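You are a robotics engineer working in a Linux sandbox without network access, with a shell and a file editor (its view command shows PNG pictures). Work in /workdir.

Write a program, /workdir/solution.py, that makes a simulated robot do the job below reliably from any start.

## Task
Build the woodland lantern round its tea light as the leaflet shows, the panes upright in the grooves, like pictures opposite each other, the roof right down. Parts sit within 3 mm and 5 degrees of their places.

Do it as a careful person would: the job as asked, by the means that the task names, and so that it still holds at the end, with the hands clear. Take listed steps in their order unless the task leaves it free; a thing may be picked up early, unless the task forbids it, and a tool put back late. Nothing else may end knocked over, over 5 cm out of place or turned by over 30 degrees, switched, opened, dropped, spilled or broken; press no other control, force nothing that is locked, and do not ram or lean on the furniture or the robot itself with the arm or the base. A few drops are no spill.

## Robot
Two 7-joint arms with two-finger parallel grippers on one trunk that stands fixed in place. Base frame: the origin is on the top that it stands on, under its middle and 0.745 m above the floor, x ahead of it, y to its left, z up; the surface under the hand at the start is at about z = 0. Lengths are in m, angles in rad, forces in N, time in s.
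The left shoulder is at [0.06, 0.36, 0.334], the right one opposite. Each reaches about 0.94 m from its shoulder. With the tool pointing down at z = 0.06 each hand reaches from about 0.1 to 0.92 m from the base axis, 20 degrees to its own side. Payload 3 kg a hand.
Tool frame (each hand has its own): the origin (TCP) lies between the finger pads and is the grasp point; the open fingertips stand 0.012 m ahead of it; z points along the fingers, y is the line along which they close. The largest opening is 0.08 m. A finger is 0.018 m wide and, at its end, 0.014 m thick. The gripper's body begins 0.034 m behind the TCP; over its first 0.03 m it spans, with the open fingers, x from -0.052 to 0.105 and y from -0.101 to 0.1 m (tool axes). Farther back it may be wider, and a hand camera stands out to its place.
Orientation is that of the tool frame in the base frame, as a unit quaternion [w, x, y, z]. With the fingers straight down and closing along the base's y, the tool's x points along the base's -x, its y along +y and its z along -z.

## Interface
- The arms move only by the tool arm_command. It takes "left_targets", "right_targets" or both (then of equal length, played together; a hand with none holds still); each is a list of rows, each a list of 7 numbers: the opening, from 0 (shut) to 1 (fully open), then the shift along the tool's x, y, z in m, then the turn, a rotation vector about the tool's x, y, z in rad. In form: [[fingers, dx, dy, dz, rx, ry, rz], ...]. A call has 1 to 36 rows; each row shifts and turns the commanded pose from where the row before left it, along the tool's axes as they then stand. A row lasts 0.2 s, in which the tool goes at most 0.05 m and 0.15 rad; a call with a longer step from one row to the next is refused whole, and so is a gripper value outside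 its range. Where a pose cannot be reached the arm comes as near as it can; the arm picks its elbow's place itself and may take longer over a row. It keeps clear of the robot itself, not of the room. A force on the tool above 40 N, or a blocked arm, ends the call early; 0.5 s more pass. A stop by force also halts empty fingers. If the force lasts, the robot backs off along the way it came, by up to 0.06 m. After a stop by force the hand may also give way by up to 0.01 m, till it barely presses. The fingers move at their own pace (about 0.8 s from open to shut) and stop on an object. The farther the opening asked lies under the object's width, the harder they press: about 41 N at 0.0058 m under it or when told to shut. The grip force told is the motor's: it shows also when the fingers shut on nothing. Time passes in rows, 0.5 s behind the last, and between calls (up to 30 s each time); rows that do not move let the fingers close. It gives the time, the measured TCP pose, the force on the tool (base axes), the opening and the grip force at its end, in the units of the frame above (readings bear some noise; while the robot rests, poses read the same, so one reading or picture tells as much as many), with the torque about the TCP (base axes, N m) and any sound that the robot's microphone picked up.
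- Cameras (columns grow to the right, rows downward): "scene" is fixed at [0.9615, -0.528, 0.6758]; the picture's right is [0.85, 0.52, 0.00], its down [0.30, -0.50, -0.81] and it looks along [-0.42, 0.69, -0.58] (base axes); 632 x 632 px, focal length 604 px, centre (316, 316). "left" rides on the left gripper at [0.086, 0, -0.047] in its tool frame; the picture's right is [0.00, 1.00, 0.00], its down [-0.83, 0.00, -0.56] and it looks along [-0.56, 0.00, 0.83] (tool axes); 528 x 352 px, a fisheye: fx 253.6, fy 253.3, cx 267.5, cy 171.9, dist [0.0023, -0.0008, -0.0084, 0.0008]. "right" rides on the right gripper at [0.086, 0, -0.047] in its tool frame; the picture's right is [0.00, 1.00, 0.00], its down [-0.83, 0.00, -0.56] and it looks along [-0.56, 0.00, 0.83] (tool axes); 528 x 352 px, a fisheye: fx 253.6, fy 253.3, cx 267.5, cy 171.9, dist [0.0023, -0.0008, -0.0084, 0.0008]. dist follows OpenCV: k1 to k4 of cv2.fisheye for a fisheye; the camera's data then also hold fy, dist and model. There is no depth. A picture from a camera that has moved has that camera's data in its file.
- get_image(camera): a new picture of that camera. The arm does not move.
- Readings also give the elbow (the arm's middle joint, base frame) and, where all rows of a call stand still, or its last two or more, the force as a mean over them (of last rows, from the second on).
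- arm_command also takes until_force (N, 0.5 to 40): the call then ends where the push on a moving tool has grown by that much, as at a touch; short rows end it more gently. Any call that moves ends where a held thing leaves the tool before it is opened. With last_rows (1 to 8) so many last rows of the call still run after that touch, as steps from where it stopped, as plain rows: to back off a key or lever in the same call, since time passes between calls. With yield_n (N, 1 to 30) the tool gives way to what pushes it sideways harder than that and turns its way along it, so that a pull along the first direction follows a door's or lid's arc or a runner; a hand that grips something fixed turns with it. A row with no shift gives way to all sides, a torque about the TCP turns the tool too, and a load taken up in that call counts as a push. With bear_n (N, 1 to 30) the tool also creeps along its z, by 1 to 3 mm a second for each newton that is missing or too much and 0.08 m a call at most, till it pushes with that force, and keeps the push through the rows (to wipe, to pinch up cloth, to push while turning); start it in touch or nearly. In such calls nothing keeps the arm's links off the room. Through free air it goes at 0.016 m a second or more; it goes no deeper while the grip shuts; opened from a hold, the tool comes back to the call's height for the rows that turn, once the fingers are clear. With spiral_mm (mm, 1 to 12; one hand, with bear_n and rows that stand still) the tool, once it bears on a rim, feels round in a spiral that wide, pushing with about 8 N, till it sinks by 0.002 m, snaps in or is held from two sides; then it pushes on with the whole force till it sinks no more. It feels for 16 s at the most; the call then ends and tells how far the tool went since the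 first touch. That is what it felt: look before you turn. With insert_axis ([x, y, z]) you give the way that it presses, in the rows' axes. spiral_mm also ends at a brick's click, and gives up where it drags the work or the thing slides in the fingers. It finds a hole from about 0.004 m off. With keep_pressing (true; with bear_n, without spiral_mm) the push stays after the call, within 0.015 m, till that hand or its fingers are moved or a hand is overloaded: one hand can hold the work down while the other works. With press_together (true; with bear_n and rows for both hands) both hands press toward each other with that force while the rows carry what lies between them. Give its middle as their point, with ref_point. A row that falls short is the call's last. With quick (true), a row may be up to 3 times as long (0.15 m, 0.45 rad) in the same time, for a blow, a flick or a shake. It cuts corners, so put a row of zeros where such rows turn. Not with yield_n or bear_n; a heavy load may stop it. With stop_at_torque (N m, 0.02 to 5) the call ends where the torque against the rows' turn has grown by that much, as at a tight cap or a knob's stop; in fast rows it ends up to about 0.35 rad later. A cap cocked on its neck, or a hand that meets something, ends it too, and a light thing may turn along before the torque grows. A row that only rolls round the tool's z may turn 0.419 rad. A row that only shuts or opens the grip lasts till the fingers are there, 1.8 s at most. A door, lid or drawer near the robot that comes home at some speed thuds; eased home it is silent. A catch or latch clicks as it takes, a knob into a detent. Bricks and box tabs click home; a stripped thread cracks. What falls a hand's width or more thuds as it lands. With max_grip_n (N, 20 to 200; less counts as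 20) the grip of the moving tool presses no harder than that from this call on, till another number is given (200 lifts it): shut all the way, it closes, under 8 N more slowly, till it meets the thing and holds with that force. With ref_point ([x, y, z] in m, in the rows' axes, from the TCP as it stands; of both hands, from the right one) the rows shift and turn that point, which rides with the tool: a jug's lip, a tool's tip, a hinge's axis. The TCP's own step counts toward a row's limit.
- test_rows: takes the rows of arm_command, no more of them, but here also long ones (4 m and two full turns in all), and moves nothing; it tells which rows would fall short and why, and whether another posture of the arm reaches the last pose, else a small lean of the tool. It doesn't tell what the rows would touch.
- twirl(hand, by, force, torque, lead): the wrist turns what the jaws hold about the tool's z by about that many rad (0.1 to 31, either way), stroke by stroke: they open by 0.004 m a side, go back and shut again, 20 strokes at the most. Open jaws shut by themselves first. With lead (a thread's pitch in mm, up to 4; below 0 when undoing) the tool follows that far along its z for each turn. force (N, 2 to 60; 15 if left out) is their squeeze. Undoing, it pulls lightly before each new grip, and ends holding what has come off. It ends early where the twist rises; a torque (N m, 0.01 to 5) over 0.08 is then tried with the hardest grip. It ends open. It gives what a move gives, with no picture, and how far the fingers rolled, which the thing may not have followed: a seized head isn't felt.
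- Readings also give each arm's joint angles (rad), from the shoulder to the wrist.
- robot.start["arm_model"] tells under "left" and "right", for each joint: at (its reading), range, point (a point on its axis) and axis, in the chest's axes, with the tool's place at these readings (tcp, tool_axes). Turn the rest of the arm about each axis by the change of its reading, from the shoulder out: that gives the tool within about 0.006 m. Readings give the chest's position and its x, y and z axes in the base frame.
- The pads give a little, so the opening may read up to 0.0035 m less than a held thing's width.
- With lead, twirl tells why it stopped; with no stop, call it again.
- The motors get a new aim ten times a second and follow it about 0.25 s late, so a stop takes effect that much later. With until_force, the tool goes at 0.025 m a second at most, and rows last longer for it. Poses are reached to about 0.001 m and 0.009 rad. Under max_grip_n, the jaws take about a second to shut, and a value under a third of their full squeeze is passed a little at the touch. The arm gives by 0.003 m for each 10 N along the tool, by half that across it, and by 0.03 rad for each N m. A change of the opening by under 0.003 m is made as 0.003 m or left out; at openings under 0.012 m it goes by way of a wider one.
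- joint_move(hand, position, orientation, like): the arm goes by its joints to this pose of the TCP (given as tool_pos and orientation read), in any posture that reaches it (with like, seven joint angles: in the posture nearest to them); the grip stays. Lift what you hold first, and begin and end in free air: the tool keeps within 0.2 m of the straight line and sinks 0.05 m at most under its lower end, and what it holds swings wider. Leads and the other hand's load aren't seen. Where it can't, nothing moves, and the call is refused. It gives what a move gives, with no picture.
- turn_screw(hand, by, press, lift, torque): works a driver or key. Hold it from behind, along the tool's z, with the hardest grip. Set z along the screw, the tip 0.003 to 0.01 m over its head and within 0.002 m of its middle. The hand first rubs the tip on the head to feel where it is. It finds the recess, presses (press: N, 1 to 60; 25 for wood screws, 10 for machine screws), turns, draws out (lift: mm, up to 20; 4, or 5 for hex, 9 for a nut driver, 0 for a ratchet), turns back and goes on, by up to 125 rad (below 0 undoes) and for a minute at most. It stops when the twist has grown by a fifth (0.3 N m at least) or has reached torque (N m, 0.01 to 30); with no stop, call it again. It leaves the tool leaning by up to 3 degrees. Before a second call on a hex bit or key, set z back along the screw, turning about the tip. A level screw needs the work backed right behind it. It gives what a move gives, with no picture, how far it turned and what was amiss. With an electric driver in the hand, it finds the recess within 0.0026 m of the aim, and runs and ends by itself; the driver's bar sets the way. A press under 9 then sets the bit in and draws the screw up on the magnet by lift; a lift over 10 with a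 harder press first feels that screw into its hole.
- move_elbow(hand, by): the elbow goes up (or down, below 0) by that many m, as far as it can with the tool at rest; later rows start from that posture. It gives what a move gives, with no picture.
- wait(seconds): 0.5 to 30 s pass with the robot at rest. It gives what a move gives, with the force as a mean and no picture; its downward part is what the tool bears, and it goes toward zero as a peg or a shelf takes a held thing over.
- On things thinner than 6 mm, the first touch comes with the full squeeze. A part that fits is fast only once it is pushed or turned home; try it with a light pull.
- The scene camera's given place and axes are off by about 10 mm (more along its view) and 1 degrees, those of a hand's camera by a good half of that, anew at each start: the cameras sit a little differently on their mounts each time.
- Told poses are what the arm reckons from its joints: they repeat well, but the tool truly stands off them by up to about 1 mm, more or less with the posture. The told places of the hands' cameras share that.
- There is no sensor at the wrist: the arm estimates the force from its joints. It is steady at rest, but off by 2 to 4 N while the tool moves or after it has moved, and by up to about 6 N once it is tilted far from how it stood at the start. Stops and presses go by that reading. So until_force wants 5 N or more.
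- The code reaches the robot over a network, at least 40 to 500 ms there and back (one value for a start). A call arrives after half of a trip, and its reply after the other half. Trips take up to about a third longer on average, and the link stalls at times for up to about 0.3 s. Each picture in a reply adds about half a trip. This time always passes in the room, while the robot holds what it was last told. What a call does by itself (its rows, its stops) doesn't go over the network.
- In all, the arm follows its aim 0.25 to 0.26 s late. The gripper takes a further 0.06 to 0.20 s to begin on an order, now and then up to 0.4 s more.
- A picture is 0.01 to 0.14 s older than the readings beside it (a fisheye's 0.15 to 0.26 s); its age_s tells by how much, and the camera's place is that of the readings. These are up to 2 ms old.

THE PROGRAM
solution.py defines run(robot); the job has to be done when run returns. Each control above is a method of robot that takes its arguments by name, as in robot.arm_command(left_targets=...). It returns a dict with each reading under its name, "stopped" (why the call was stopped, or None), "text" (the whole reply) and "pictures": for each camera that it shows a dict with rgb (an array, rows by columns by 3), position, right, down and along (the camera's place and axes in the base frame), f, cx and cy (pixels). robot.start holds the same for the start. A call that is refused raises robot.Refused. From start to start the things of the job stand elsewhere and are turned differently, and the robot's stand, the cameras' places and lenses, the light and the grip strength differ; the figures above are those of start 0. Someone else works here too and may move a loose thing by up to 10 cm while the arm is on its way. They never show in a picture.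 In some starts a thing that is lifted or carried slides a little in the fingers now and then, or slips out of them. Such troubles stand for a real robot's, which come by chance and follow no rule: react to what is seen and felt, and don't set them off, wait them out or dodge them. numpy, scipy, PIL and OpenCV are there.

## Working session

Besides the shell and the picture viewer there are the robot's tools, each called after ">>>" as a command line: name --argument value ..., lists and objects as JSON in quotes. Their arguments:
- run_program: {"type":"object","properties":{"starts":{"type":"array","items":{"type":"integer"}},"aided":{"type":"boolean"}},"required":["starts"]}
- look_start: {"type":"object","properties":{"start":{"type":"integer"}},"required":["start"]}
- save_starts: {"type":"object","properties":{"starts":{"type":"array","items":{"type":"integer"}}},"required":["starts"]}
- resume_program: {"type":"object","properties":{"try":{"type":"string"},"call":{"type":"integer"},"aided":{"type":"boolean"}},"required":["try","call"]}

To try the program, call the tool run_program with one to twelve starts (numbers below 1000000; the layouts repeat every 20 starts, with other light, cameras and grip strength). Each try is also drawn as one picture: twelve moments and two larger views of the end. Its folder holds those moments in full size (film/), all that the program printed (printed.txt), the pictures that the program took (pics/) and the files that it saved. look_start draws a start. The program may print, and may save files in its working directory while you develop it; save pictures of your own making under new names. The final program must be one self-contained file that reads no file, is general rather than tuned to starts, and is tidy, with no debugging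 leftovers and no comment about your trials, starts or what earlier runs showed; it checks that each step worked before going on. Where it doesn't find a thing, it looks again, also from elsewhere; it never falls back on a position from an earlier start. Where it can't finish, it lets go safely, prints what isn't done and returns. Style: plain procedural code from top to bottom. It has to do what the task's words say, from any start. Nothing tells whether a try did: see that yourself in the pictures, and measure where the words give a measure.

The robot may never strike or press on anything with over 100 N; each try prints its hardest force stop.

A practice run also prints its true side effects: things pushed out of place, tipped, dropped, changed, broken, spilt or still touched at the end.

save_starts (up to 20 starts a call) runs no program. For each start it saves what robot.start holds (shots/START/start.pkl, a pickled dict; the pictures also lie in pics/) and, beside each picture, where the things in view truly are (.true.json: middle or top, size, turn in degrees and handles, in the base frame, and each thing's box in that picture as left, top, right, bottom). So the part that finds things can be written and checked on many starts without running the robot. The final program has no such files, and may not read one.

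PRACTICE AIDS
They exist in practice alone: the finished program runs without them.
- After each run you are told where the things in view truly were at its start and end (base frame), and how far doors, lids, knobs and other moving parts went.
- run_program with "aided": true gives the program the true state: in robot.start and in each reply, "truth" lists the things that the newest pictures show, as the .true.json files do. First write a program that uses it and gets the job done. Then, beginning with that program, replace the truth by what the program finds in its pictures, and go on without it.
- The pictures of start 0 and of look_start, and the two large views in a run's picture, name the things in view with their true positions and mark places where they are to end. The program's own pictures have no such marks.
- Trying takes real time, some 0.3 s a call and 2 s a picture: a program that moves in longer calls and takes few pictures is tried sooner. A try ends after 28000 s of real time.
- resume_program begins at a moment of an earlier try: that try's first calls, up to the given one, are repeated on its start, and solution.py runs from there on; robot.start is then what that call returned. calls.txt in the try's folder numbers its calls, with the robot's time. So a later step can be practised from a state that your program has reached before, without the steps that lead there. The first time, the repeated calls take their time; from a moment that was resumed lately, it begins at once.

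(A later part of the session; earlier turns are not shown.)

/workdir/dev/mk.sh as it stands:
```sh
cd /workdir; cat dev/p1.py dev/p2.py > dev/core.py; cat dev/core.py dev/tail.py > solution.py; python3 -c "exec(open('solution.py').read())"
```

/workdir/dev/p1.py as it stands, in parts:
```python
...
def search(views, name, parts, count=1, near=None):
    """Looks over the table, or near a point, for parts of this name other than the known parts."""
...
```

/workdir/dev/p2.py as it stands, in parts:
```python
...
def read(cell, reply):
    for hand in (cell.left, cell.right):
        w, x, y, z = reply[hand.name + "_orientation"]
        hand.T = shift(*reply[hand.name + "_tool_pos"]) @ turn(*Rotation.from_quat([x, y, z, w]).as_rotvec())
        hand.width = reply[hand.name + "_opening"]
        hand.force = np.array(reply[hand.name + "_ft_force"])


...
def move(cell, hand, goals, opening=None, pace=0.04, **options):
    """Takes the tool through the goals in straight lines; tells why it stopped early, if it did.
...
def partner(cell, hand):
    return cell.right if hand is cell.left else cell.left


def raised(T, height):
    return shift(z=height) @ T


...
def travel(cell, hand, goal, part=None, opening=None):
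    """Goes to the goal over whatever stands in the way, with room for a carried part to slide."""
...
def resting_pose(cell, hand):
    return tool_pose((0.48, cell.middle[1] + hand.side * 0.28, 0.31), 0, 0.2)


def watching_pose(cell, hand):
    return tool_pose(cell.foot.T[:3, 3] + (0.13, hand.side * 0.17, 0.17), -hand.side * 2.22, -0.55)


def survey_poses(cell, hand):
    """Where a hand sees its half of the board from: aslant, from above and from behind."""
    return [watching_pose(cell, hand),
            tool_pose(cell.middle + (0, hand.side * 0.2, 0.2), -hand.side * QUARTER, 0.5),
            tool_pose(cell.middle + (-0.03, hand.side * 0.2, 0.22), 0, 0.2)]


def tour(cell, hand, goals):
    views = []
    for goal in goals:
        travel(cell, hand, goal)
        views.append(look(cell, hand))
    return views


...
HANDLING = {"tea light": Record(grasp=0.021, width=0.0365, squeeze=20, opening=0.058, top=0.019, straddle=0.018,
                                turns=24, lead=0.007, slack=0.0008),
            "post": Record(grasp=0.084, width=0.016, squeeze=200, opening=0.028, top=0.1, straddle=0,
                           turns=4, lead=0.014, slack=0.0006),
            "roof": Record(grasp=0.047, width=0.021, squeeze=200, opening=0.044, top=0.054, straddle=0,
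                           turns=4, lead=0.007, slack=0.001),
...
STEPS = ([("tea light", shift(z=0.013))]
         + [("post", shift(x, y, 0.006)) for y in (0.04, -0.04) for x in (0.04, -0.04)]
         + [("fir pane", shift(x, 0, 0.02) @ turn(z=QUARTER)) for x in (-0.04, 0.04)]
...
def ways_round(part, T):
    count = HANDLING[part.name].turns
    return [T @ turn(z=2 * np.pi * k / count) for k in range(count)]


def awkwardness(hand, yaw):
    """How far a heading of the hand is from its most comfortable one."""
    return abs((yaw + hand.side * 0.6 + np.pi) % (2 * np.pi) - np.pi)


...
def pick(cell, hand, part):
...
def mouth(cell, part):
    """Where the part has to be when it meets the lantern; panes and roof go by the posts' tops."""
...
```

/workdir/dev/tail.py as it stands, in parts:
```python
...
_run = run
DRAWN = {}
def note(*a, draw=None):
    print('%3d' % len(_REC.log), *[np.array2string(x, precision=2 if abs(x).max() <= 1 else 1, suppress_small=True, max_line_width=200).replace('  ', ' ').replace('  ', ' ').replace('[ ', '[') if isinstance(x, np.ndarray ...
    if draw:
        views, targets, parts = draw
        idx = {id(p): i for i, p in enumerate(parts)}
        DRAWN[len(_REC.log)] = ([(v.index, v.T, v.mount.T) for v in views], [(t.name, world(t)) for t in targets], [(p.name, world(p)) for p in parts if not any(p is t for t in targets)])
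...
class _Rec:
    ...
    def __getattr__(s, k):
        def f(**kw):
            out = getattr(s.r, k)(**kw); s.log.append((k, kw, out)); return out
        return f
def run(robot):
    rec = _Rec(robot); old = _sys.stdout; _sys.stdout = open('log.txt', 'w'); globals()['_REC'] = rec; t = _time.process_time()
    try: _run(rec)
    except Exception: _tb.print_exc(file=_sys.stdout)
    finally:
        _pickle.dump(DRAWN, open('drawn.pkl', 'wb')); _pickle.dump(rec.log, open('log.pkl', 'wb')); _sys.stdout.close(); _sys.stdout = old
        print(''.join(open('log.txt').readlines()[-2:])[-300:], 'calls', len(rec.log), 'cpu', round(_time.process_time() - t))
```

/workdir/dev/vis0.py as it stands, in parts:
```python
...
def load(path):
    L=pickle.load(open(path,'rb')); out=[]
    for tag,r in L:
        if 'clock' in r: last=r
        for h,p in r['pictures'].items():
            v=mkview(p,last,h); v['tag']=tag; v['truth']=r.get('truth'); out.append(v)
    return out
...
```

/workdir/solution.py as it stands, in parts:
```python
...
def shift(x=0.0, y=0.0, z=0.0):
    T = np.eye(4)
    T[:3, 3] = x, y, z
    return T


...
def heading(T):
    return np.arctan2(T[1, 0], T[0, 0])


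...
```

>>> run_program --starts '[21,23,24,25,26,27,28,29,30,31,32,33]' --aided true

```text
start 21: the program ran to its end; ended at 433 s after 312 calls; force stops 0; side effects: none; picture: runs/013_start21/film.png
truly, at the start (base frame, m): electric tea light middle [0.61, 0.152, 0.028], turned -55.0 degrees; grooved post middle [0.41, 0.196, 0.059], turned 90.0 degrees; grooved post middle [0.41, 0.242, 0.059], turned 90.0 degrees; grooved post middle [0.41, 0.288, 0.059], turned 90.0 degrees; grooved post middle [0.41, 0.334, 0.059], turned 90.0 degrees; fir pane middle [0.415, -0.115, 0.05], turned 90.0 degrees; toadstool pane middle [0.415, -0.22, 0.05], turned 90.0 degrees; toadstool pane middle [0.51, -0.115, 0.05], turned 90.0 degrees; fir pane middle [0.51, -0.22, 0.05], turned 90.0 degrees; lantern roof middle [0.569, 0.382, 0.036], turned 71.0 degrees; lantern foot middle [0.49, 0.05, 0.019], turned 90.0 degrees; lantern kit board middle [0.525, 0.05, 0.012], turned 90.0 degrees
truly, at the end (base frame, m): grooved post middle [0.53, 0.09, 0.065], turned -179.0 degrees; grooved post middle [0.45, 0.089, 0.065], turned -179.0 degrees; grooved post middle [0.531, 0.01, 0.065], turned -178.0 degrees; grooved post middle [0.451, 0.009, 0.065], turned 91.0 degrees; toadstool pane middle [0.491, 0.009, 0.07], turned 1.0 degrees; fir pane middle [0.531, 0.05, 0.07], turned 91.0 degrees; lantern roof middle [0.49, 0.049, 0.135], turned 91.0 degrees; lantern foot middle [0.491, 0.05, 0.019], turned 91.0 degrees; lantern kit board middle [0.525, 0.05, 0.012], turned 90.0 degrees; lantern leaflet middle [0.238, 0.039, 0.133], turned 85.0 degrees
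311   gauge [1. 1. 0.78 0.55] seat [-0.5 -0.1 -0.3 -3.2 2.4 -0.4]
313 done
 calls 313 cpu 77

start 23: the program ran to its end; ended at 437 s after 324 calls; force stops 0; side effects: none; picture: runs/013_start23/film.png
truly, at the start (base frame, m): electric tea light middle [0.578, 0.217, 0.028], turned 100.0 degrees; grooved post middle [0.36, 0.196, 0.059], turned 90.0 degrees; grooved post middle [0.36, 0.242, 0.059], turned 90.0 degrees; grooved post middle [0.36, 0.288, 0.059], turned 90.0 degrees; grooved post middle [0.36, 0.334, 0.059], turned 90.0 degrees; fir pane middle [0.365, -0.115, 0.05], turned 90.0 degrees; toadstool pane middle [0.365, -0.22, 0.05], turned 90.0 degrees; toadstool pane middle [0.46, -0.115, 0.05], turned 90.0 degrees; fir pane middle [0.46, -0.22, 0.05], turned 90.0 degrees; lantern roof middle [0.45, 0.328, 0.036], turned -77.0 degrees; lantern foot middle [0.44, 0.05, 0.019], turned 90.0 degrees; lantern kit board middle [0.475, 0.05, 0.012], turned 90.0 degrees; lantern leaflet middle [0.189, -0.027, 0.133], turned 95.0 degrees
truly, at the end (base frame, m): grooved post middle [0.481, 0.09, 0.065], turned 180.0 degrees; grooved post middle [0.481, 0.01, 0.065], turned -180.0 degrees; grooved post middle [0.401, 0.01, 0.065], turned 90.0 degrees; toadstool pane middle [0.441, 0.01, 0.07], turned 0.0 degrees; fir pane middle [0.482, 0.05, 0.07], turned 90.0 degrees; lantern roof middle [0.441, 0.05, 0.135], turned 0.0 degrees; lantern foot middle [0.441, 0.05, 0.019], turned 90.0 degrees; lantern kit board middle [0.475, 0.05, 0.012], turned 90.0 degrees; lantern leaflet middle [0.189, -0.027, 0.133], turned 95.0 degrees
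323   gauge [1. 1. 0.74 0.47] seat [-0.2 -0.1 -0.1 -3.3 3.9 -1.7]
325 done
 calls 325 cpu 67

start 24: the program ran to its end; ended at 487 s after 298 calls; force stops 0; side effects: none; picture: runs/013_start24/film.png
truly, at the start (base frame, m): electric tea light middle [0.665, 0.186, 0.028], turned -130.0 degrees; grooved post middle [0.41, 0.146, 0.059], turned 90.0 degrees; grooved post middle [0.41, 0.192, 0.059], turned 90.0 degrees; grooved post middle [0.41, 0.238, 0.059], turned 90.0 degrees; grooved post middle [0.41, 0.284, 0.059], turned 90.0 degrees; fir pane middle [0.415, -0.165, 0.05], turned 90.0 degrees; toadstool pane middle [0.415, -0.27, 0.05], turned 90.0 degrees; toadstool pane middle [0.51, -0.165, 0.05], turned 90.0 degrees; fir pane middle [0.51, -0.27, 0.05], turned 90.0 degrees; lantern roof middle [0.557, 0.344, 0.036], turned -151.0 degrees; lantern foot middle [0.49, 0.0, 0.019], turned 90.0 degrees; lantern kit board middle [0.525, 0.0, 0.012], turned 90.0 degrees; lantern leaflet middle [0.241, 0.041, 0.133], turned 89.0 degrees
truly, at the end (base frame, m): electric tea light middle [0.491, -0.001, 0.041], turned -117.0 degrees; grooved post middle [0.529, 0.039, 0.065], turned -179.0 degrees; grooved post middle [0.449, 0.038, 0.065], turned -179.0 degrees; grooved post middle [0.531, -0.041, 0.065], turned -179.0 degrees; grooved post middle [0.451, -0.042, 0.065], turned -179.0 degrees; fir pane middle [0.45, -0.003, 0.07], turned 91.0 degrees; toadstool pane middle [0.415, -0.27, 0.05], turned 90.0 degrees; toadstool pane middle [0.51, -0.165, 0.05], turned 90.0 degrees; fir pane middle [0.428, -0.36, 0.011], turned -178.0 degrees; lantern roof middle [0.557, 0.344, 0.036], turned -151.0 degrees; lantern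 foot middle [0.49, -0.001, 0.019], turned 91.0 degrees; lantern leaflet middle [0.241, 0.041, 0.133], turned 89.0 degrees; lantern kit board middle [0.525, 0.0, 0.012], turned 90.0 degrees
    raise Trouble(f"the {name} could not be picked up")
<run_path>.Trouble: the fir pane could not be picked up
 calls 299 cpu 107

start 25: the program ran to its end; ended at 508 s after 309 calls; force stops 0; side effects: none; picture: runs/013_start25/film.png
truly, at the start (base frame, m): electric tea light middle [0.695, 0.136, 0.028], turned -99.0 degrees; grooved post middle [0.46, 0.096, 0.059], turned 90.0 degrees; grooved post middle [0.46, 0.142, 0.059], turned 90.0 degrees; grooved post middle [0.46, 0.188, 0.059], turned 90.0 degrees; grooved post middle [0.46, 0.234, 0.059], turned 90.0 degrees; fir pane middle [0.465, -0.215, 0.05], turned 90.0 degrees; toadstool pane middle [0.465, -0.32, 0.05], turned 90.0 degrees; toadstool pane middle [0.56, -0.215, 0.05], turned 90.0 degrees; fir pane middle [0.56, -0.32, 0.05], turned 90.0 degrees; lantern roof middle [0.576, 0.208, 0.036], turned -91.0 degrees; lantern leaflet middle [0.297, -0.173, 0.133], turned 91.0 degrees; lantern foot middle [0.54, -0.05, 0.019], turned 90.0 degrees; lantern kit board middle [0.575, -0.05, 0.012], turned 90.0 degrees
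truly, at the end (base frame, m): grooved post middle [0.581, -0.01, 0.065], turned -180.0 degrees; grooved post middle [0.501, -0.01, 0.065], turned -180.0 degrees; grooved post middle [0.581, -0.09, 0.065], turned 180.0 degrees; grooved post middle [0.501, -0.09, 0.065], turned 90.0 degrees; fir pane middle [0.501, -0.05, 0.07], turned 90.0 degrees; toadstool pane middle [0.541, -0.009, 0.07], turned 0.0 degrees; toadstool pane middle [0.541, -0.09, 0.07], turned 0.0 degrees; fir pane middle [0.581, -0.05, 0.07], turned 90.0 degrees; lantern roof middle [0.541, -0.049, 0.135], turned -90.0 degrees; lantern leaflet middle [0.297, -0.173, 0.133], turned 91.0 degrees; lantern foot middle [0.541, -0.05, 0.019], turned 90.0 degrees; lantern kit board middle [0.575, -0.05, 0.012], turned 90.0 degrees
308   gauge [0.58 1. 0.78 0.41] seat [-0.1 0. 0. -1.2 2.1 -3.3]
310 done
 calls 310 cpu 72

start 26: the program ran to its end; ended at 503 s after 312 calls; force stops 0; side effects: none; picture: runs/013_start26/film.png
truly, at the start (base frame, m): electric tea light middle [0.68, 0.186, 0.028], turned 48.0 degrees; grooved post middle [0.46, 0.246, 0.059], turned 90.0 degrees; grooved post middle [0.46, 0.292, 0.059], turned 90.0 degrees; grooved post middle [0.46, 0.338, 0.059], turned 90.0 degrees; grooved post middle [0.46, 0.384, 0.059], turned 90.0 degrees; fir pane middle [0.465, -0.065, 0.05], turned 90.0 degrees; toadstool pane middle [0.465, -0.17, 0.05], turned 90.0 degrees; toadstool pane middle [0.56, -0.065, 0.05], turned 90.0 degrees; fir pane middle [0.56, -0.17, 0.05], turned 90.0 degrees; lantern roof middle [0.573, 0.351, 0.036], turned -30.0 degrees; lantern foot middle [0.54, 0.1, 0.019], turned 90.0 degrees; lantern leaflet middle [0.279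, 0.064, 0.133], turned 92.0 degrees; lantern kit board middle [0.575, 0.1, 0.012], turned 90.0 degrees
truly, at the end (base frame, m): grooved post middle [0.579, 0.14, 0.065], turned -180.0 degrees; grooved post middle [0.499, 0.139, 0.065], turned -180.0 degrees; grooved post middle [0.579, 0.06, 0.065], turned -180.0 degrees; grooved post middle [0.499, 0.059, 0.065], turned 90.0 degrees; fir pane middle [0.499, 0.099, 0.07], turned 90.0 degrees; toadstool pane middle [0.539, 0.139, 0.07], turned 0.0 degrees; toadstool pane middle [0.54, 0.06, 0.07], turned 0.0 degrees; fir pane middle [0.579, 0.1, 0.07], turned 90.0 degrees; lantern roof middle [0.539, 0.099, 0.135], turned 1.0 degrees; lantern leaflet middle [0.279, 0.064, 0.133], turned 92.0 degrees; lantern foot middle [0.539, 0.099, 0.019], turned 90.0 degrees; lantern kit board middle [0.575, 0.1, 0.012], turned 90.0 degrees
311   gauge [0.94 1. 0.76 0.54] seat [-0.4 -0. -0.1 -0.5 -0.2 3.1]
313 done
 calls 313 cpu 65

start 27: the program ran to its end; ended at 421 s after 312 calls; force stops 0; side effects: none; picture: runs/013_start27/film.png
truly, at the start (base frame, m): electric tea light middle [0.651, 0.213, 0.028], turned -156.0 degrees; grooved post middle [0.41, 0.196, 0.059], turned 90.0 degrees; grooved post middle [0.41, 0.242, 0.059], turned 90.0 degrees; grooved post middle [0.41, 0.288, 0.059], turned 90.0 degrees; grooved post middle [0.41, 0.334, 0.059], turned 90.0 degrees; fir pane middle [0.415, -0.115, 0.05], turned 90.0 degrees; toadstool pane middle [0.415, -0.22, 0.05], turned 90.0 degrees; toadstool pane middle [0.51, -0.115, 0.05], turned 90.0 degrees; fir pane middle [0.51, -0.22, 0.05], turned 90.0 degrees; lantern roof middle [0.513, 0.277, 0.036], turned 16.0 degrees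; lantern foot middle [0.49, 0.05, 0.019], turned 90.0 degrees; lantern kit board middle [0.525, 0.05, 0.012], turned 90.0 degrees; lantern leaflet middle [0.244, 0.038, 0.133], turned 93.0 degrees
truly, at the end (base frame, m): grooved post middle [0.53, 0.089, 0.065], turned -180.0 degrees; grooved post middle [0.45, 0.089, 0.065], turned -180.0 degrees; grooved post middle [0.531, 0.009, 0.065], turned -180.0 degrees; grooved post middle [0.45, 0.009, 0.065], turned 90.0 degrees; toadstool pane middle [0.49, 0.009, 0.07], turned 1.0 degrees; fir pane middle [0.531, 0.049, 0.07], turned 90.0 degrees; lantern roof middle [0.49, 0.048, 0.135], turned 90.0 degrees; lantern foot middle [0.49, 0.049, 0.019], turned 90.0 degrees; lantern kit board middle [0.525, 0.05, 0.012], turned 90.0 degrees; lantern leaflet middle [0.244, 0.038, 0.133], turned 93.0 degrees
311   gauge [1. 1. 0.76 0.49] seat [-0.3 -0.2 -0.1 -0.4 6.4 -4. ]
313 done
 calls 313 cpu 65

start 28: the program ran to its end; ended at 610 s after 346 calls; force stops 0; side effects: none; picture: runs/013_start28/film.png
truly, at the start (base frame, m): electric tea light middle [0.714, 0.175, 0.028], turned -58.0 degrees; grooved post middle [0.46, 0.146, 0.059], turned 90.0 degrees; grooved post middle [0.46, 0.192, 0.059], turned 90.0 degrees; grooved post middle [0.46, 0.238, 0.059], turned 90.0 degrees; grooved post middle [0.46, 0.284, 0.059], turned 90.0 degrees; fir pane middle [0.465, -0.165, 0.05], turned 90.0 degrees; toadstool pane middle [0.465, -0.27, 0.05], turned 90.0 degrees; toadstool pane middle [0.56, -0.165, 0.05], turned 90.0 degrees; fir pane middle [0.56, -0.27, 0.05], turned 90.0 degrees; lantern roof middle [0.602, 0.308, 0.036], turned -142.0 degrees; lantern foot middle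 [0.54, 0.0, 0.019], turned 90.0 degrees; lantern kit board middle [0.575, 0.0, 0.012], turned 90.0 degrees; lantern leaflet middle [0.284, -0.025, 0.133], turned 86.0 degrees
truly, at the end (base frame, m): grooved post middle [0.579, 0.039, 0.065], turned -180.0 degrees; grooved post middle [0.499, 0.039, 0.065], turned -179.0 degrees; grooved post middle [0.58, -0.041, 0.065], turned -180.0 degrees; grooved post middle [0.5, -0.041, 0.065], turned 90.0 degrees; fir pane middle [0.5, -0.001, 0.07], turned 90.0 degrees; toadstool pane middle [0.54, 0.039, 0.07], turned 0.0 degrees; toadstool pane middle [0.54, -0.041, 0.07], turned 0.0 degrees; fir pane middle [0.579, -0.001, 0.07], turned 90.0 degrees; lantern roof middle [0.54, -0.001, 0.135], turned -89.0 degrees; lantern leaflet middle [0.284, -0.025, 0.133], turned 86.0 degrees; lantern foot middle [0.54, -0.001, 0.019], turned 90.0 degrees; lantern kit board middle [0.575, 0.0, 0.012], turned 90.0 degrees
345   gauge [1. 0.98 0.77 0.48] seat [-0.2 -0. -0.1 0.2 4.1 5.8]
347 done
 calls 347 cpu 84

start 29: the program ran to its end; ended at 460 s after 315 calls; force stops 0; side effects: none; picture: runs/013_start29/film.png
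truly, at the start (base frame, m): electric tea light middle [0.717, 0.107, 0.028], turned 168.0 degrees; grooved post middle [0.46, 0.146, 0.059], turned 90.0 degrees; grooved post middle [0.46, 0.192, 0.059], turned 90.0 degrees; grooved post middle [0.46, 0.238, 0.059], turned 90.0 degrees; grooved post middle [0.46, 0.284, 0.059], turned 90.0 degrees; fir pane middle [0.465, -0.165, 0.05], turned 90.0 degrees; toadstool pane middle [0.465, -0.27, 0.05], turned 90.0 degrees; toadstool pane middle [0.56, -0.165, 0.05], turned 90.0 degrees; fir pane middle [0.56, -0.27, 0.05], turned 90.0 degrees; lantern roof middle [0.606, 0.261, 0.036], turned -59.0 degrees; lantern foot middle [0.54, 0.0, 0.019], turned 90.0 degrees; lantern kit board middle [0.575, 0.0, 0.012], turned 90.0 degrees; lantern leaflet middle [0.292, -0.1, 0.133], turned 90.0 degrees
truly, at the end (base frame, m): grooved post middle [0.579, 0.039, 0.065], turned 180.0 degrees; grooved post middle [0.499, 0.04, 0.065], turned 179.0 degrees; grooved post middle [0.579, -0.041, 0.065], turned 179.0 degrees; grooved post middle [0.498, -0.04, 0.065], turned 179.0 degrees; fir pane middle [0.499, 0.0, 0.07], turned 89.0 degrees; toadstool pane middle [0.539, 0.039, 0.07], turned 0.0 degrees; toadstool pane middle [0.539, -0.04, 0.07], turned 0.0 degrees; fir pane middle [0.579, -0.001, 0.07], turned 90.0 degrees; lantern roof middle [0.538, -0.001, 0.135], turned 0.0 degrees; lantern leaflet middle [0.292, -0.1, 0.133], turned 90.0 degrees; lantern foot middle [0.539, 0.0, 0.019], turned 90.0 degrees; lantern kit board middle [0.575, 0.0, 0.012], turned 90.0 degrees
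314   gauge [0.95 1. 0.76 0.57] seat [-0.3 -0.1 -0.2 -2.1 0.4 -0.3]
316 done
 calls 316 cpu 71

start 30: the program ran to its end; ended at 499 s after 312 calls; force stops 0; side effects: none; picture: runs/013_start30/film.png
truly, at the start (base frame, m): electric tea light middle [0.667, 0.011, 0.028], turned -173.0 degrees; grooved post middle [0.41, 0.046, 0.059], turned 90.0 degrees; grooved post middle [0.41, 0.092, 0.059], turned 90.0 degrees; grooved post middle [0.41, 0.138, 0.059], turned 90.0 degrees; grooved post middle [0.41, 0.184, 0.059], turned 90.0 degrees; fir pane middle [0.415, -0.265, 0.05], turned 90.0 degrees; toadstool pane middle [0.415, -0.37, 0.05], turned 90.0 degrees; toadstool pane middle [0.51, -0.265, 0.05], turned 90.0 degrees; fir pane middle [0.51, -0.37, 0.05], turned 90.0 degrees; lantern roof middle [0.572, 0.139, 0.036], turned 1.0 degrees; lantern foot middle [0.49, -0.1, 0.019], turned 90.0 degrees; lantern kit board middle [0.525, -0.1, 0.012], turned 90.0 degrees; lantern leaflet middle [0.25, -0.132, 0.133], turned 90.0 degrees
truly, at the end (base frame, m): grooved post middle [0.53, -0.06, 0.065], turned 180.0 degrees; grooved post middle [0.45, -0.06, 0.065], turned 180.0 degrees; grooved post middle [0.53, -0.14, 0.065], turned 179.0 degrees; grooved post middle [0.45, -0.14, 0.065], turned 180.0 degrees; toadstool pane middle [0.49, -0.14, 0.07], turned 0.0 degrees; fir pane middle [0.53, -0.101, 0.07], turned 90.0 degrees; lantern roof middle [0.489, -0.1, 0.135], turned 0.0 degrees; lantern foot middle [0.49, -0.1, 0.019], turned 90.0 degrees; lantern leaflet middle [0.25, -0.132, 0.133], turned 90.0 degrees; lantern kit board middle [0.525, -0.1, 0.012], turned 90.0 degrees
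311   gauge [0.79 1. 0.72 0.51] seat [-0.2 -0. -0.1 -2.3 4.1 -2.9]
313 done
 calls 313 cpu 68

start 31: the program ran to its end; ended at 467 s after 342 calls; force stops 0; side effects: none; picture: runs/013_start31/film.png
truly, at the start (base frame, m): electric tea light middle [0.62, 0.121, 0.028], turned 134.0 degrees; grooved post middle [0.46, 0.146, 0.059], turned 90.0 degrees; grooved post middle [0.46, 0.192, 0.059], turned 90.0 degrees; grooved post middle [0.46, 0.238, 0.059], turned 90.0 degrees; grooved post middle [0.46, 0.284, 0.059], turned 90.0 degrees; fir pane middle [0.465, -0.165, 0.05], turned 90.0 degrees; toadstool pane middle [0.465, -0.27, 0.05], turned 90.0 degrees; toadstool pane middle [0.56, -0.165, 0.05], turned 90.0 degrees; fir pane middle [0.56, -0.27, 0.05], turned 90.0 degrees; lantern roof middle [0.596, 0.268, 0.036], turned 131.0 degrees; lantern foot middle [0.54, 0.0, 0.019], turned 90.0 degrees; lantern kit board middle [0.575, 0.0, 0.012], turned 90.0 degrees
truly, at the end (base frame, m): grooved post middle [0.581, 0.039, 0.065], turned 180.0 degrees; grooved post middle [0.501, 0.04, 0.065], turned 180.0 degrees; grooved post middle [0.581, -0.041, 0.065], turned 179.0 degrees; grooved post middle [0.501, -0.04, 0.065], turned 90.0 degrees; fir pane middle [0.501, 0.0, 0.07], turned 90.0 degrees; toadstool pane middle [0.541, 0.04, 0.07], turned 0.0 degrees; toadstool pane middle [0.541, -0.041, 0.07], turned 0.0 degrees; fir pane middle [0.581, -0.001, 0.07], turned 90.0 degrees; lantern roof middle [0.541, -0.001, 0.135], turned 180.0 degrees; lantern leaflet middle [0.28, -0.007, 0.133], turned 86.0 degrees; lantern foot middle [0.541, 0.0, 0.019], turned 90.0 degrees; lantern kit board middle [0.575,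 0.0, 0.012], turned 90.0 degrees
341   gauge [1. 1. 0.75 0.51] seat [-0.2 -0.1 -0.2 -2.3 0.1 -4.4]
343 done
 calls 343 cpu 73

start 32: the program ran to its end; ended at 563 s after 315 calls; force stops 0; side effects: none; picture: runs/013_start32/film.png
truly, at the start (base frame, m): electric tea light middle [0.689, 0.149, 0.028], turned 36.0 degrees; grooved post middle [0.46, 0.146, 0.059], turned 90.0 degrees; grooved post middle [0.46, 0.192, 0.059], turned 90.0 degrees; grooved post middle [0.46, 0.238, 0.059], turned 90.0 degrees; grooved post middle [0.46, 0.284, 0.059], turned 90.0 degrees; fir pane middle [0.465, -0.165, 0.05], turned 90.0 degrees; toadstool pane middle [0.465, -0.27, 0.05], turned 90.0 degrees; toadstool pane middle [0.56, -0.165, 0.05], turned 90.0 degrees; fir pane middle [0.56, -0.27, 0.05], turned 90.0 degrees; lantern roof middle [0.595, 0.272, 0.036], turned 124.0 degrees; lantern foot middle [0.54, 0.0, 0.019], turned 90.0 degrees; lantern kit board middle [0.575, 0.0, 0.012], turned 90.0 degrees; lantern leaflet middle [0.293, -0.017, 0.133], turned 90.0 degrees
truly, at the end (base frame, m): grooved post middle [0.58, 0.04, 0.065], turned 180.0 degrees; grooved post middle [0.5, 0.04, 0.065], turned 180.0 degrees; grooved post middle [0.579, -0.04, 0.065], turned 180.0 degrees; grooved post middle [0.5, -0.039, 0.065], turned 90.0 degrees; fir pane middle [0.5, 0.0, 0.07], turned 90.0 degrees; toadstool pane middle [0.539, 0.04, 0.07], turned 0.0 degrees; toadstool pane middle [0.54, -0.04, 0.07], turned 0.0 degrees; fir pane middle [0.58, -0.001, 0.07], turned 90.0 degrees; lantern roof middle [0.539, -0.001, 0.135], turned 180.0 degrees; lantern leaflet middle [0.293, -0.017, 0.133], turned 90.0 degrees; lantern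 foot middle [0.54, 0.0, 0.019], turned 90.0 degrees; lantern kit board middle [0.575, 0.0, 0.012], turned 90.0 degrees
314   gauge [0.81 0.98 0.76 0.5 ] seat [-0.4 -0.2 -0.1 -2.9 2.9 -0.8]
316 done
 calls 316 cpu 75

start 33: the program ran to its end; ended at 438 s after 315 calls; force stops 0; side effects: none; picture: runs/013_start33/film.png
truly, at the start (base frame, m): electric tea light middle [0.688, -0.01, 0.028], turned -147.0 degrees; grooved post middle [0.46, 0.046, 0.059], turned 90.0 degrees; grooved post middle [0.46, 0.092, 0.059], turned 90.0 degrees; grooved post middle [0.46, 0.138, 0.059], turned 90.0 degrees; grooved post middle [0.46, 0.184, 0.059], turned 90.0 degrees; fir pane middle [0.465, -0.265, 0.05], turned 90.0 degrees; toadstool pane middle [0.465, -0.37, 0.05], turned 90.0 degrees; toadstool pane middle [0.56, -0.265, 0.05], turned 90.0 degrees; fir pane middle [0.56, -0.37, 0.05], turned 90.0 degrees; lantern roof middle [0.619, 0.176, 0.036], turned -164.0 degrees; lantern leaflet middle [0.279, -0.112, 0.133], turned 85.0 degrees; lantern foot middle [0.54, -0.1, 0.019], turned 90.0 degrees; lantern kit board middle [0.575, -0.1, 0.012], turned 90.0 degrees
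truly, at the end (base frame, m): grooved post middle [0.579, -0.059, 0.065], turned -180.0 degrees; grooved post middle [0.499, -0.059, 0.065], turned -180.0 degrees; grooved post middle [0.579, -0.139, 0.065], turned -180.0 degrees; grooved post middle [0.499, -0.139, 0.065], turned 180.0 degrees; fir pane middle [0.499, -0.099, 0.07], turned 90.0 degrees; toadstool pane middle [0.539, -0.139, 0.07], turned 0.0 degrees; fir pane middle [0.579, -0.099, 0.07], turned 90.0 degrees; lantern roof middle [0.539, -0.099, 0.135], turned -90.0 degrees; lantern leaflet middle [0.279, -0.112, 0.133], turned 85.0 degrees; lantern foot middle [0.539, -0.099, 0.019], turned 90.0 degrees; lantern kit board middle [0.575, -0.1, 0.012], turned 90.0 degrees
314   gauge [1. 1. 0.77 0.54] seat [-0.1 -0.1 -0.1 -2.3 1.4 2.8]
316 done
 calls 316 cpu 66
```

```bash
cd /workdir; df -h . | tail -1; du -sh runs; cat > dev/st.py <<'E'
import sys,re,glob,numpy as np
for d in sorted(glob.glob(f'/workdir/runs/{sys.argv[1]}*')):
    L=open(d+'/log.txt').read().splitlines(); out=[]; cur=''
    for l in L:
        m=re.match(r'\s*\d+ (tea light|post|fir pane|toadstool pane|roof) (left|right)',l)
        if m: cur=m.group(1)
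        if re.search('TROUBLE|NOT SEATED|lost|NOTE',l): out.append(cur[:4]+':'+l.strip()[:70])
        m=re.search(r'slide\? (-?\d+) (\d+)/(\d+) (\d+)/(\d+)',l)
        if m and int(m.group(1))>=20 and int(m.group(4))/int(m.group(5))>=.55: out.append(cur[:4]+':'+l.strip())
    print(d.split('/')[-1],'lines',sum(' line ' in l for l in L),'enters',sum(' enter ' in l for l in L),'press',[float(l.split()[-1]) for l in L if ' press ' in l])
    for o in out: print('    ',o)
E
python3 dev/st.py 013
```

```text
/dev/vda        252G  4.0G   78G   5% /
2.5G	runs
013_start21 lines 18 enters 10 press [-0.4, 0.1, 0.4, -0.3, -0.3, -0.2, -0.2, 0.2, -0.3, -0.2]
013_start23 lines 20 enters 11 press [-1.2, -0.9, -0.5, -0.9, -1.0, 0.8, 0.7, 0.6, 0.3, 0.3]
013_start24 lines 16 enters 6 press [-0.6, -0.3, -0.0, 0.2, 0.3, -0.2]
     post:160 TROUBLE it slipped from the fingers
     fir :243 TROUBLE it slipped from the fingers
013_start25 lines 17 enters 10 press [-1.4, -0.6, -0.6, -1.5, -1.8, 0.2, 0.4, 0.2, -0.3, -0.5]
     fir :213   slide? 124 79/162 145/170 [0.9 -0.2 -13.7 -3. -12.9 0.4]
013_start26 lines 18 enters 10 press [0.0, 0.1, 0.2, -0.4, -0.1, 0.4, 0.3, 0.3, -0.3, 0.8]
013_start27 lines 18 enters 10 press [-0.9, -0.1, -0.3, -0.5, 0.1, 0.7, 0.6, 1.0, 0.4, -0.1]
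013_start28 lines 20 enters 10 press [-0.8, -0.3, -0.1, -0.4, -0.9, 0.1, 0.1, -0.4, -0.7, -0.4]
     roof:293 TROUBLE it slipped from the fingers
013_start29 lines 19 enters 10 press [0.1, 0.3, -0.1, 0.4, -0.1, -0.6, -0.5, -0.6, -1.0, 0.4]
013_start30 lines 18 enters 10 press [-1.0, -0.3, -0.4, -0.9, -0.8, 0.1, 0.3, 0.2, 0.1, -0.1]
013_start31 lines 24 enters 12 press [-0.5, 0.1, -0.0, -0.2, -0.1, -0.1, -0.6, -0.5, -0.4, -0.1]
013_start32 lines 19 enters 10 press [0.4, -0.2, -0.5, -0.6, -0.4, -0.1, -0.0, -0.1, -0.5, 0.4]
013_start33 lines 19 enters 10 press [-0.2, -0.3, -0.1, -0.1, -0.1, 0.3, 0.6, 0.1, -0.1, 0.2]
```

```bash
cd /workdir && cat > dev/tl.py <<'E'
import sys,pickle,numpy as np
L=pickle.load(open(f'/workdir/runs/{sys.argv[1]}/log.pkl','rb')); a,b=int(sys.argv[2]),int(sys.argv[3]); key=sys.argv[4] if len(sys.argv)>4 else None; last={}
for i,(k,kw,r) in enumerate(L):
    if not a<=i<=b: continue
    s=f'{i} {k[:4]}'
    for h in('left','right'):
        if h+'_targets' in kw: s+=f" {h[0]} n={len(kw[h+'_targets'])} t={r['clock']:.1f} {np.round(np.array(r[h+'_tool_pos'])*1e3).astype(int)} w={r[h+'_opening']*1e3:.1f} F={np.round(r[h+'_ft_force'])} {(r['stopped'] or '')[:110]} {r.get('sound') or ''}"
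    if key:
        for t in r.get('truth') or []:
            if key in t['name']:
                z=(tuple(t['centre']),t['tilt'],t['yaw'])
                if z not in last: s+=f" | {t['name'][:6]} {np.round(np.array(t['centre'])*1e3).astype(int)} tilt {t['tilt']} yaw {t['yaw']}"
                last[z]=1
    if k!='get_image' or '|' in s: print(s)
E
python3 dev/tl.py 013_start24 153 166 post | cut -c1-330; python3 dev/tl.py 013_start24 235 250 fir| cut -c1-330; python3 - <<'E'
import pickle
L=pickle.load(open('/workdir/runs/013_start24/log.pkl','rb')); print(L[242][2]['text'][-700:]); print(L[242][2].keys())
E
for s in 23 31; do grep -B8 -A3 "enter" runs/013_start$s/log.txt | awk '/enter/{if($4<3||$3>3)print}' ; done
```

```text
153 arm_ l n=15 t=216.3 [409 284 143] w=27.6 F=[ 0. -1. -0.]   | groove [531  40  65] tilt 0 yaw -180.0 | groove [451  40  65] tilt 0 yaw -180.0 | groove [531 -40  65] tilt 0 yaw -180.0 | groove [410 284  59] tilt 0 yaw 90.0
155 arm_ l n=1 t=217.2 [410 283 128] w=27.6 F=[ 0. -0.  2.]  
156 arm_ l n=1 t=219.2 [410 284  93] w=27.6 F=[-1. -0. -2.]  
157 arm_ l n=1 t=220.2 [410 284  93] w=16.0 F=[-1.  0. -2.]   | groove [409 284  59] tilt 1 yaw 91.0
158 arm_ l n=3 t=221.3 [410 284 114] w=16.0 F=[-1. -0. -1.]   | groove [410 284  79] tilt 1 yaw 91.0
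159 arm_ l n=20 t=224.5 [441  42 228] w=0.0 F=[-0. -2. -0.] stopped in row 14 (left hand): the held thing left the tool; the commanded pose is now the measured one  | groove [433  72  59] tilt 4 yaw 148.0
160 arm_ l n=1 t=225.7 [441  42 228] w=28.0 F=[-1. -1.  0.]   | groove [434  75  59] tilt 0 yaw 148.0
161 arm_ l n=2 t=226.7 [440  42 288] w=28.0 F=[-3. -1. -3.]  
162 arm_ l n=10 t=229.3 [479 284 312] w=80.0 F=[-2. -2. -2.]  
163 arm_ r n=22 t=234.2 [ 480 -278  310] w=80.0 F=[ 1. -0. -1.]  
164 arm_ l n=27 t=240.2 [620 170 177] w=80.0 F=[-1. -1. -0.]  
166 arm_ l n=14 t=243.7 [488 201 210] w=80.0 F=[-0. -2. -1.]  
235 get_ | fir pa [450  -3  70] tilt 0 yaw 91.0 | fir pa [ 510 -270   50] tilt 0 yaw 90.0
236 arm_ r n=9 t=356.5 [ 508 -271  126] w=21.6 F=[ 1. -0.  1.]  
238 arm_ r n=1 t=357.4 [ 510 -270  110] w=21.6 F=[2. 1. 0.]  
239 arm_ r n=1 t=359.4 [ 510 -270   74] w=21.6 F=[ 1. -1. -0.]  
240 arm_ r n=1 t=360.5 [ 510 -270   76] w=3.0 F=[ 1. -0.  0.]  
241 arm_ r n=3 t=361.7 [ 509 -270   95] w=3.0 F=[ 1. -1. -1.]   | fir pa [ 510 -270   70] tilt 0 yaw 90.0
242 arm_ r n=11 t=363.2 [ 516 -208  210] w=0.0 F=[ 2. -1. -0.] stopped in row 5 (right hand): the held thing left the tool; the commanded pose is now the measured one  | fir pa [ 429 -360   14] tilt 102 yaw -179.0
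243 arm_ r n=1 t=364.2 [ 516 -208  210] w=22.0 F=[ 0. -2. -2.]   | fir pa [ 428 -360   11] tilt 90 yaw -178.0
244 arm_ r n=2 t=365.2 [ 516 -208  271] w=22.0 F=[2. 0. 0.]  
245 arm_ l n=22 t=370.1 [479 281 311] w=80.0 F=[-2. -1. -3.]  
246 arm_ r n=17 t=374.1 [ 482 -277  311] w=79.6 F=[1. 0. 1.]  
247 arm_ l n=22 t=379.1 [620 170 178] w=80.0 F=[-1. -0.  0.]  
249 arm_ l n=13 t=382.4 [488 201 210] w=80.0 F=[-1. -1. -2.]  
ngles: [-0.862, 1.028, 1.271, 1.862, -0.494, 1.141, -1.639]
left_elbow: [0.3039, 0.524, 0.476]
right_tool_pos: [0.5158, -0.2084, 0.2104]
right_orientation: [-0.005, -0.706, 0.708, 0.0]
right_ft_force: [1.7, -0.7, -0.3]
right_ft_torque: [0.17, 0.17, -0.05]
right_opening: 0.0
right_grasp_force: 25.5
right_joint angles: [-0.028, -0.014, 0.349, 2.431, 0.002, 0.735, -1.248]
right_elbow: [0.134, -0.3339, 0.651]
right joints allow a turn about the tool's z of: [3.316, -2.269]
chest position: [-0.0001, -0.0, 0.3338]
chest axes: [[1.0, -0.0001, 0.0], [0.0001, 1.0, 0.0], [0.0, 0.0, 1.0]]
heard: thud
stopped in row 5 (right hand): the held thing left the tool; the commanded pose is now the measured one
dict_keys(['stopped', 'text', 'clock', 'left_tool_pos', 'left_orientation', 'left_ft_force', 'left_ft_torque', 'left_opening', 'left_grasp_force', 'left_joint angles', 'left_elbow', 'right_tool_pos', 'right_orientation', 'right_ft_force', 'right_ft_torque', 'right_opening', 'right_grasp_force', 'right_joint angles', 'right_elbow', "right joints allow a turn about the tool's z of", 'chest position', 'chest axes', 'heard', 'stopped in row 5 (right hand)', 'truth', 'pictures'])
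 53   enter 0.5453985719029997 1.6823007649031003
 50   enter 0.8087806312285232 1.8928302534552575
124   enter 0.4666399936781498 0.4934354600882192
```

```bash
cd /workdir && rm -rf runs/00[2-8]_* runs/011_* && python3 - <<'E'
s=open('dev/p2.py').read()
s=s.replace('''[("post", shift(x, y, 0.006)) for y in (0.04, -0.04) for x in (0.04, -0.04)]''','''[("post", shift(x, y, 0.006)) for x in (-0.04, 0.04) for y in (-0.04, 0.04)]''')
open('dev/p2.py','w').write(s)
s=open('dev/tail.py').read()
s=s.replace('''        def f(**kw):
            out = getattr(s.r, k)(**kw); s.log.append((k, kw, out)); return out
''','''        def f(**kw):
            if k == 'arm_command' and DROP:
                frac, width = DROP.pop(); key = [a for a in kw if a.endswith('_targets')][0]; rows = [list(r) for r in kw[key]]
                n = int(frac * len(rows)); rows = rows[:n + 3]
                for r in rows[n:]: r[0] = min(1, (width + 0.008) / 0.08)
                s.r.arm_command(**{key: rows + [[rows[-1][0]] + [0] * 6] * 2})
                out = dict(s.r.arm_command(**{key: [[0] * 7]})); out['stopped'] = 'injected drop'
                s.log.append((k, kw, out)); note('NOTE injected drop', n, len(kw[key])); return out
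            out = getattr(s.r, k)(**kw); s.log.append((k, kw, out)); return out
''').replace("DRAWN = {}","DRAWN = {}; DROP = []")
open('dev/tail.py','w').write(s)
E
cat > dev/exp1.py <<'E'

_build = build_in
_state = {}
def build_in(cell, name, seat):
    if 'rng' not in _state:
        _state['rng'] = np.random.default_rng(int(abs(cell.robot.start['left_tool_pos'][0]) * 1e6) + int(cell.robot.start['pictures']['left']['rgb'].sum()))
        _state['post'] = _state['rng'].integers(4); _state['n'] = {}
    rng = _state['rng']; n = _state['n'][name] = _state['n'].get(name, -1) + 1
    if name.endswith('pane') and n != _state.setdefault(name, rng.integers(2)): return
    drop = name.endswith('pane') or (name == 'post' and n == _state['post']) or (name != 'post' and rng.random() < 0.6)
    if name == 'roof' and not drop: return finish(cell)
    if not drop: return _build(cell, name, seat)
    spare = [part for part in cell.parts if part.name == name and part.on is None]
    part = spare[rng.integers(len(spare))] if name.endswith('pane') else min(spare, key=lambda part: norm(part.T[:2, 3] - cell.foot.T[:2, 3]))
    hand = cell.left if part.T[1, 3] > cell.foot.T[1, 3] else cell.right
    travel(cell, partner(cell, hand), watching_pose(cell, partner(cell, hand)), opening=0.08)
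    try:
        pick(cell, hand, part)
        part.seat = min(ways_round(part, seat), key=lambda T: awkwardness(hand, heading(cell.foot.T @ T)))
        DROP.append((rng.random() * 0.95, HANDLING[name].width))
        travel(cell, hand, raised(mouth(cell, part), 0.028) @ inv(part.T), part)
    except Trouble as t: note('TROUBLE', t)
    cell.parts = [p for p in cell.parts if p is not part]
    move(cell, hand, [raised(hand.aim, 0.04)], 0.04)
    if name == 'roof': finish(cell)
def finish(cell):
    views = []
    for hand in (cell.left, cell.right):
        travel(cell, hand, resting_pose(cell, hand), opening=0.08)
    for hand in (cell.left, cell.right):
        views += tour(cell, hand, survey_poses(cell, hand) + [resting_pose(cell, hand)])
    note('final', draw=(views, [], cell.parts))
    cell.robot.get_image(camera='scene')
E
sh dev/mk.sh; cat dev/exp1.py >> solution.py; python3 -c "exec(open('solution.py').read())"; python3 - <<'E'
import pickle
L=pickle.load(open('/workdir/runs/013_start24/log.pkl','rb'))
for t in L[0][2]['truth']:
    if 'board' in t['name'] or 'leaf' in t['name']: print(t)
E
```

```text
{'name': 'lantern kit board', 'centre': [0.525, 0.0, 0.012], 'size': [0.74, 0.31, 0.023], 'yaw': 90.0, 'tilt': 0, 'foot_top_z': [0.0, 0.023]}
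{'name': 'lantern leaflet', 'centre': [0.241, 0.041, 0.133], 'size': [0.42, 0.193, 0.265], 'yaw': 89.0, 'tilt': 0, 'foot_top_z': [0.0, 0.265]}
```

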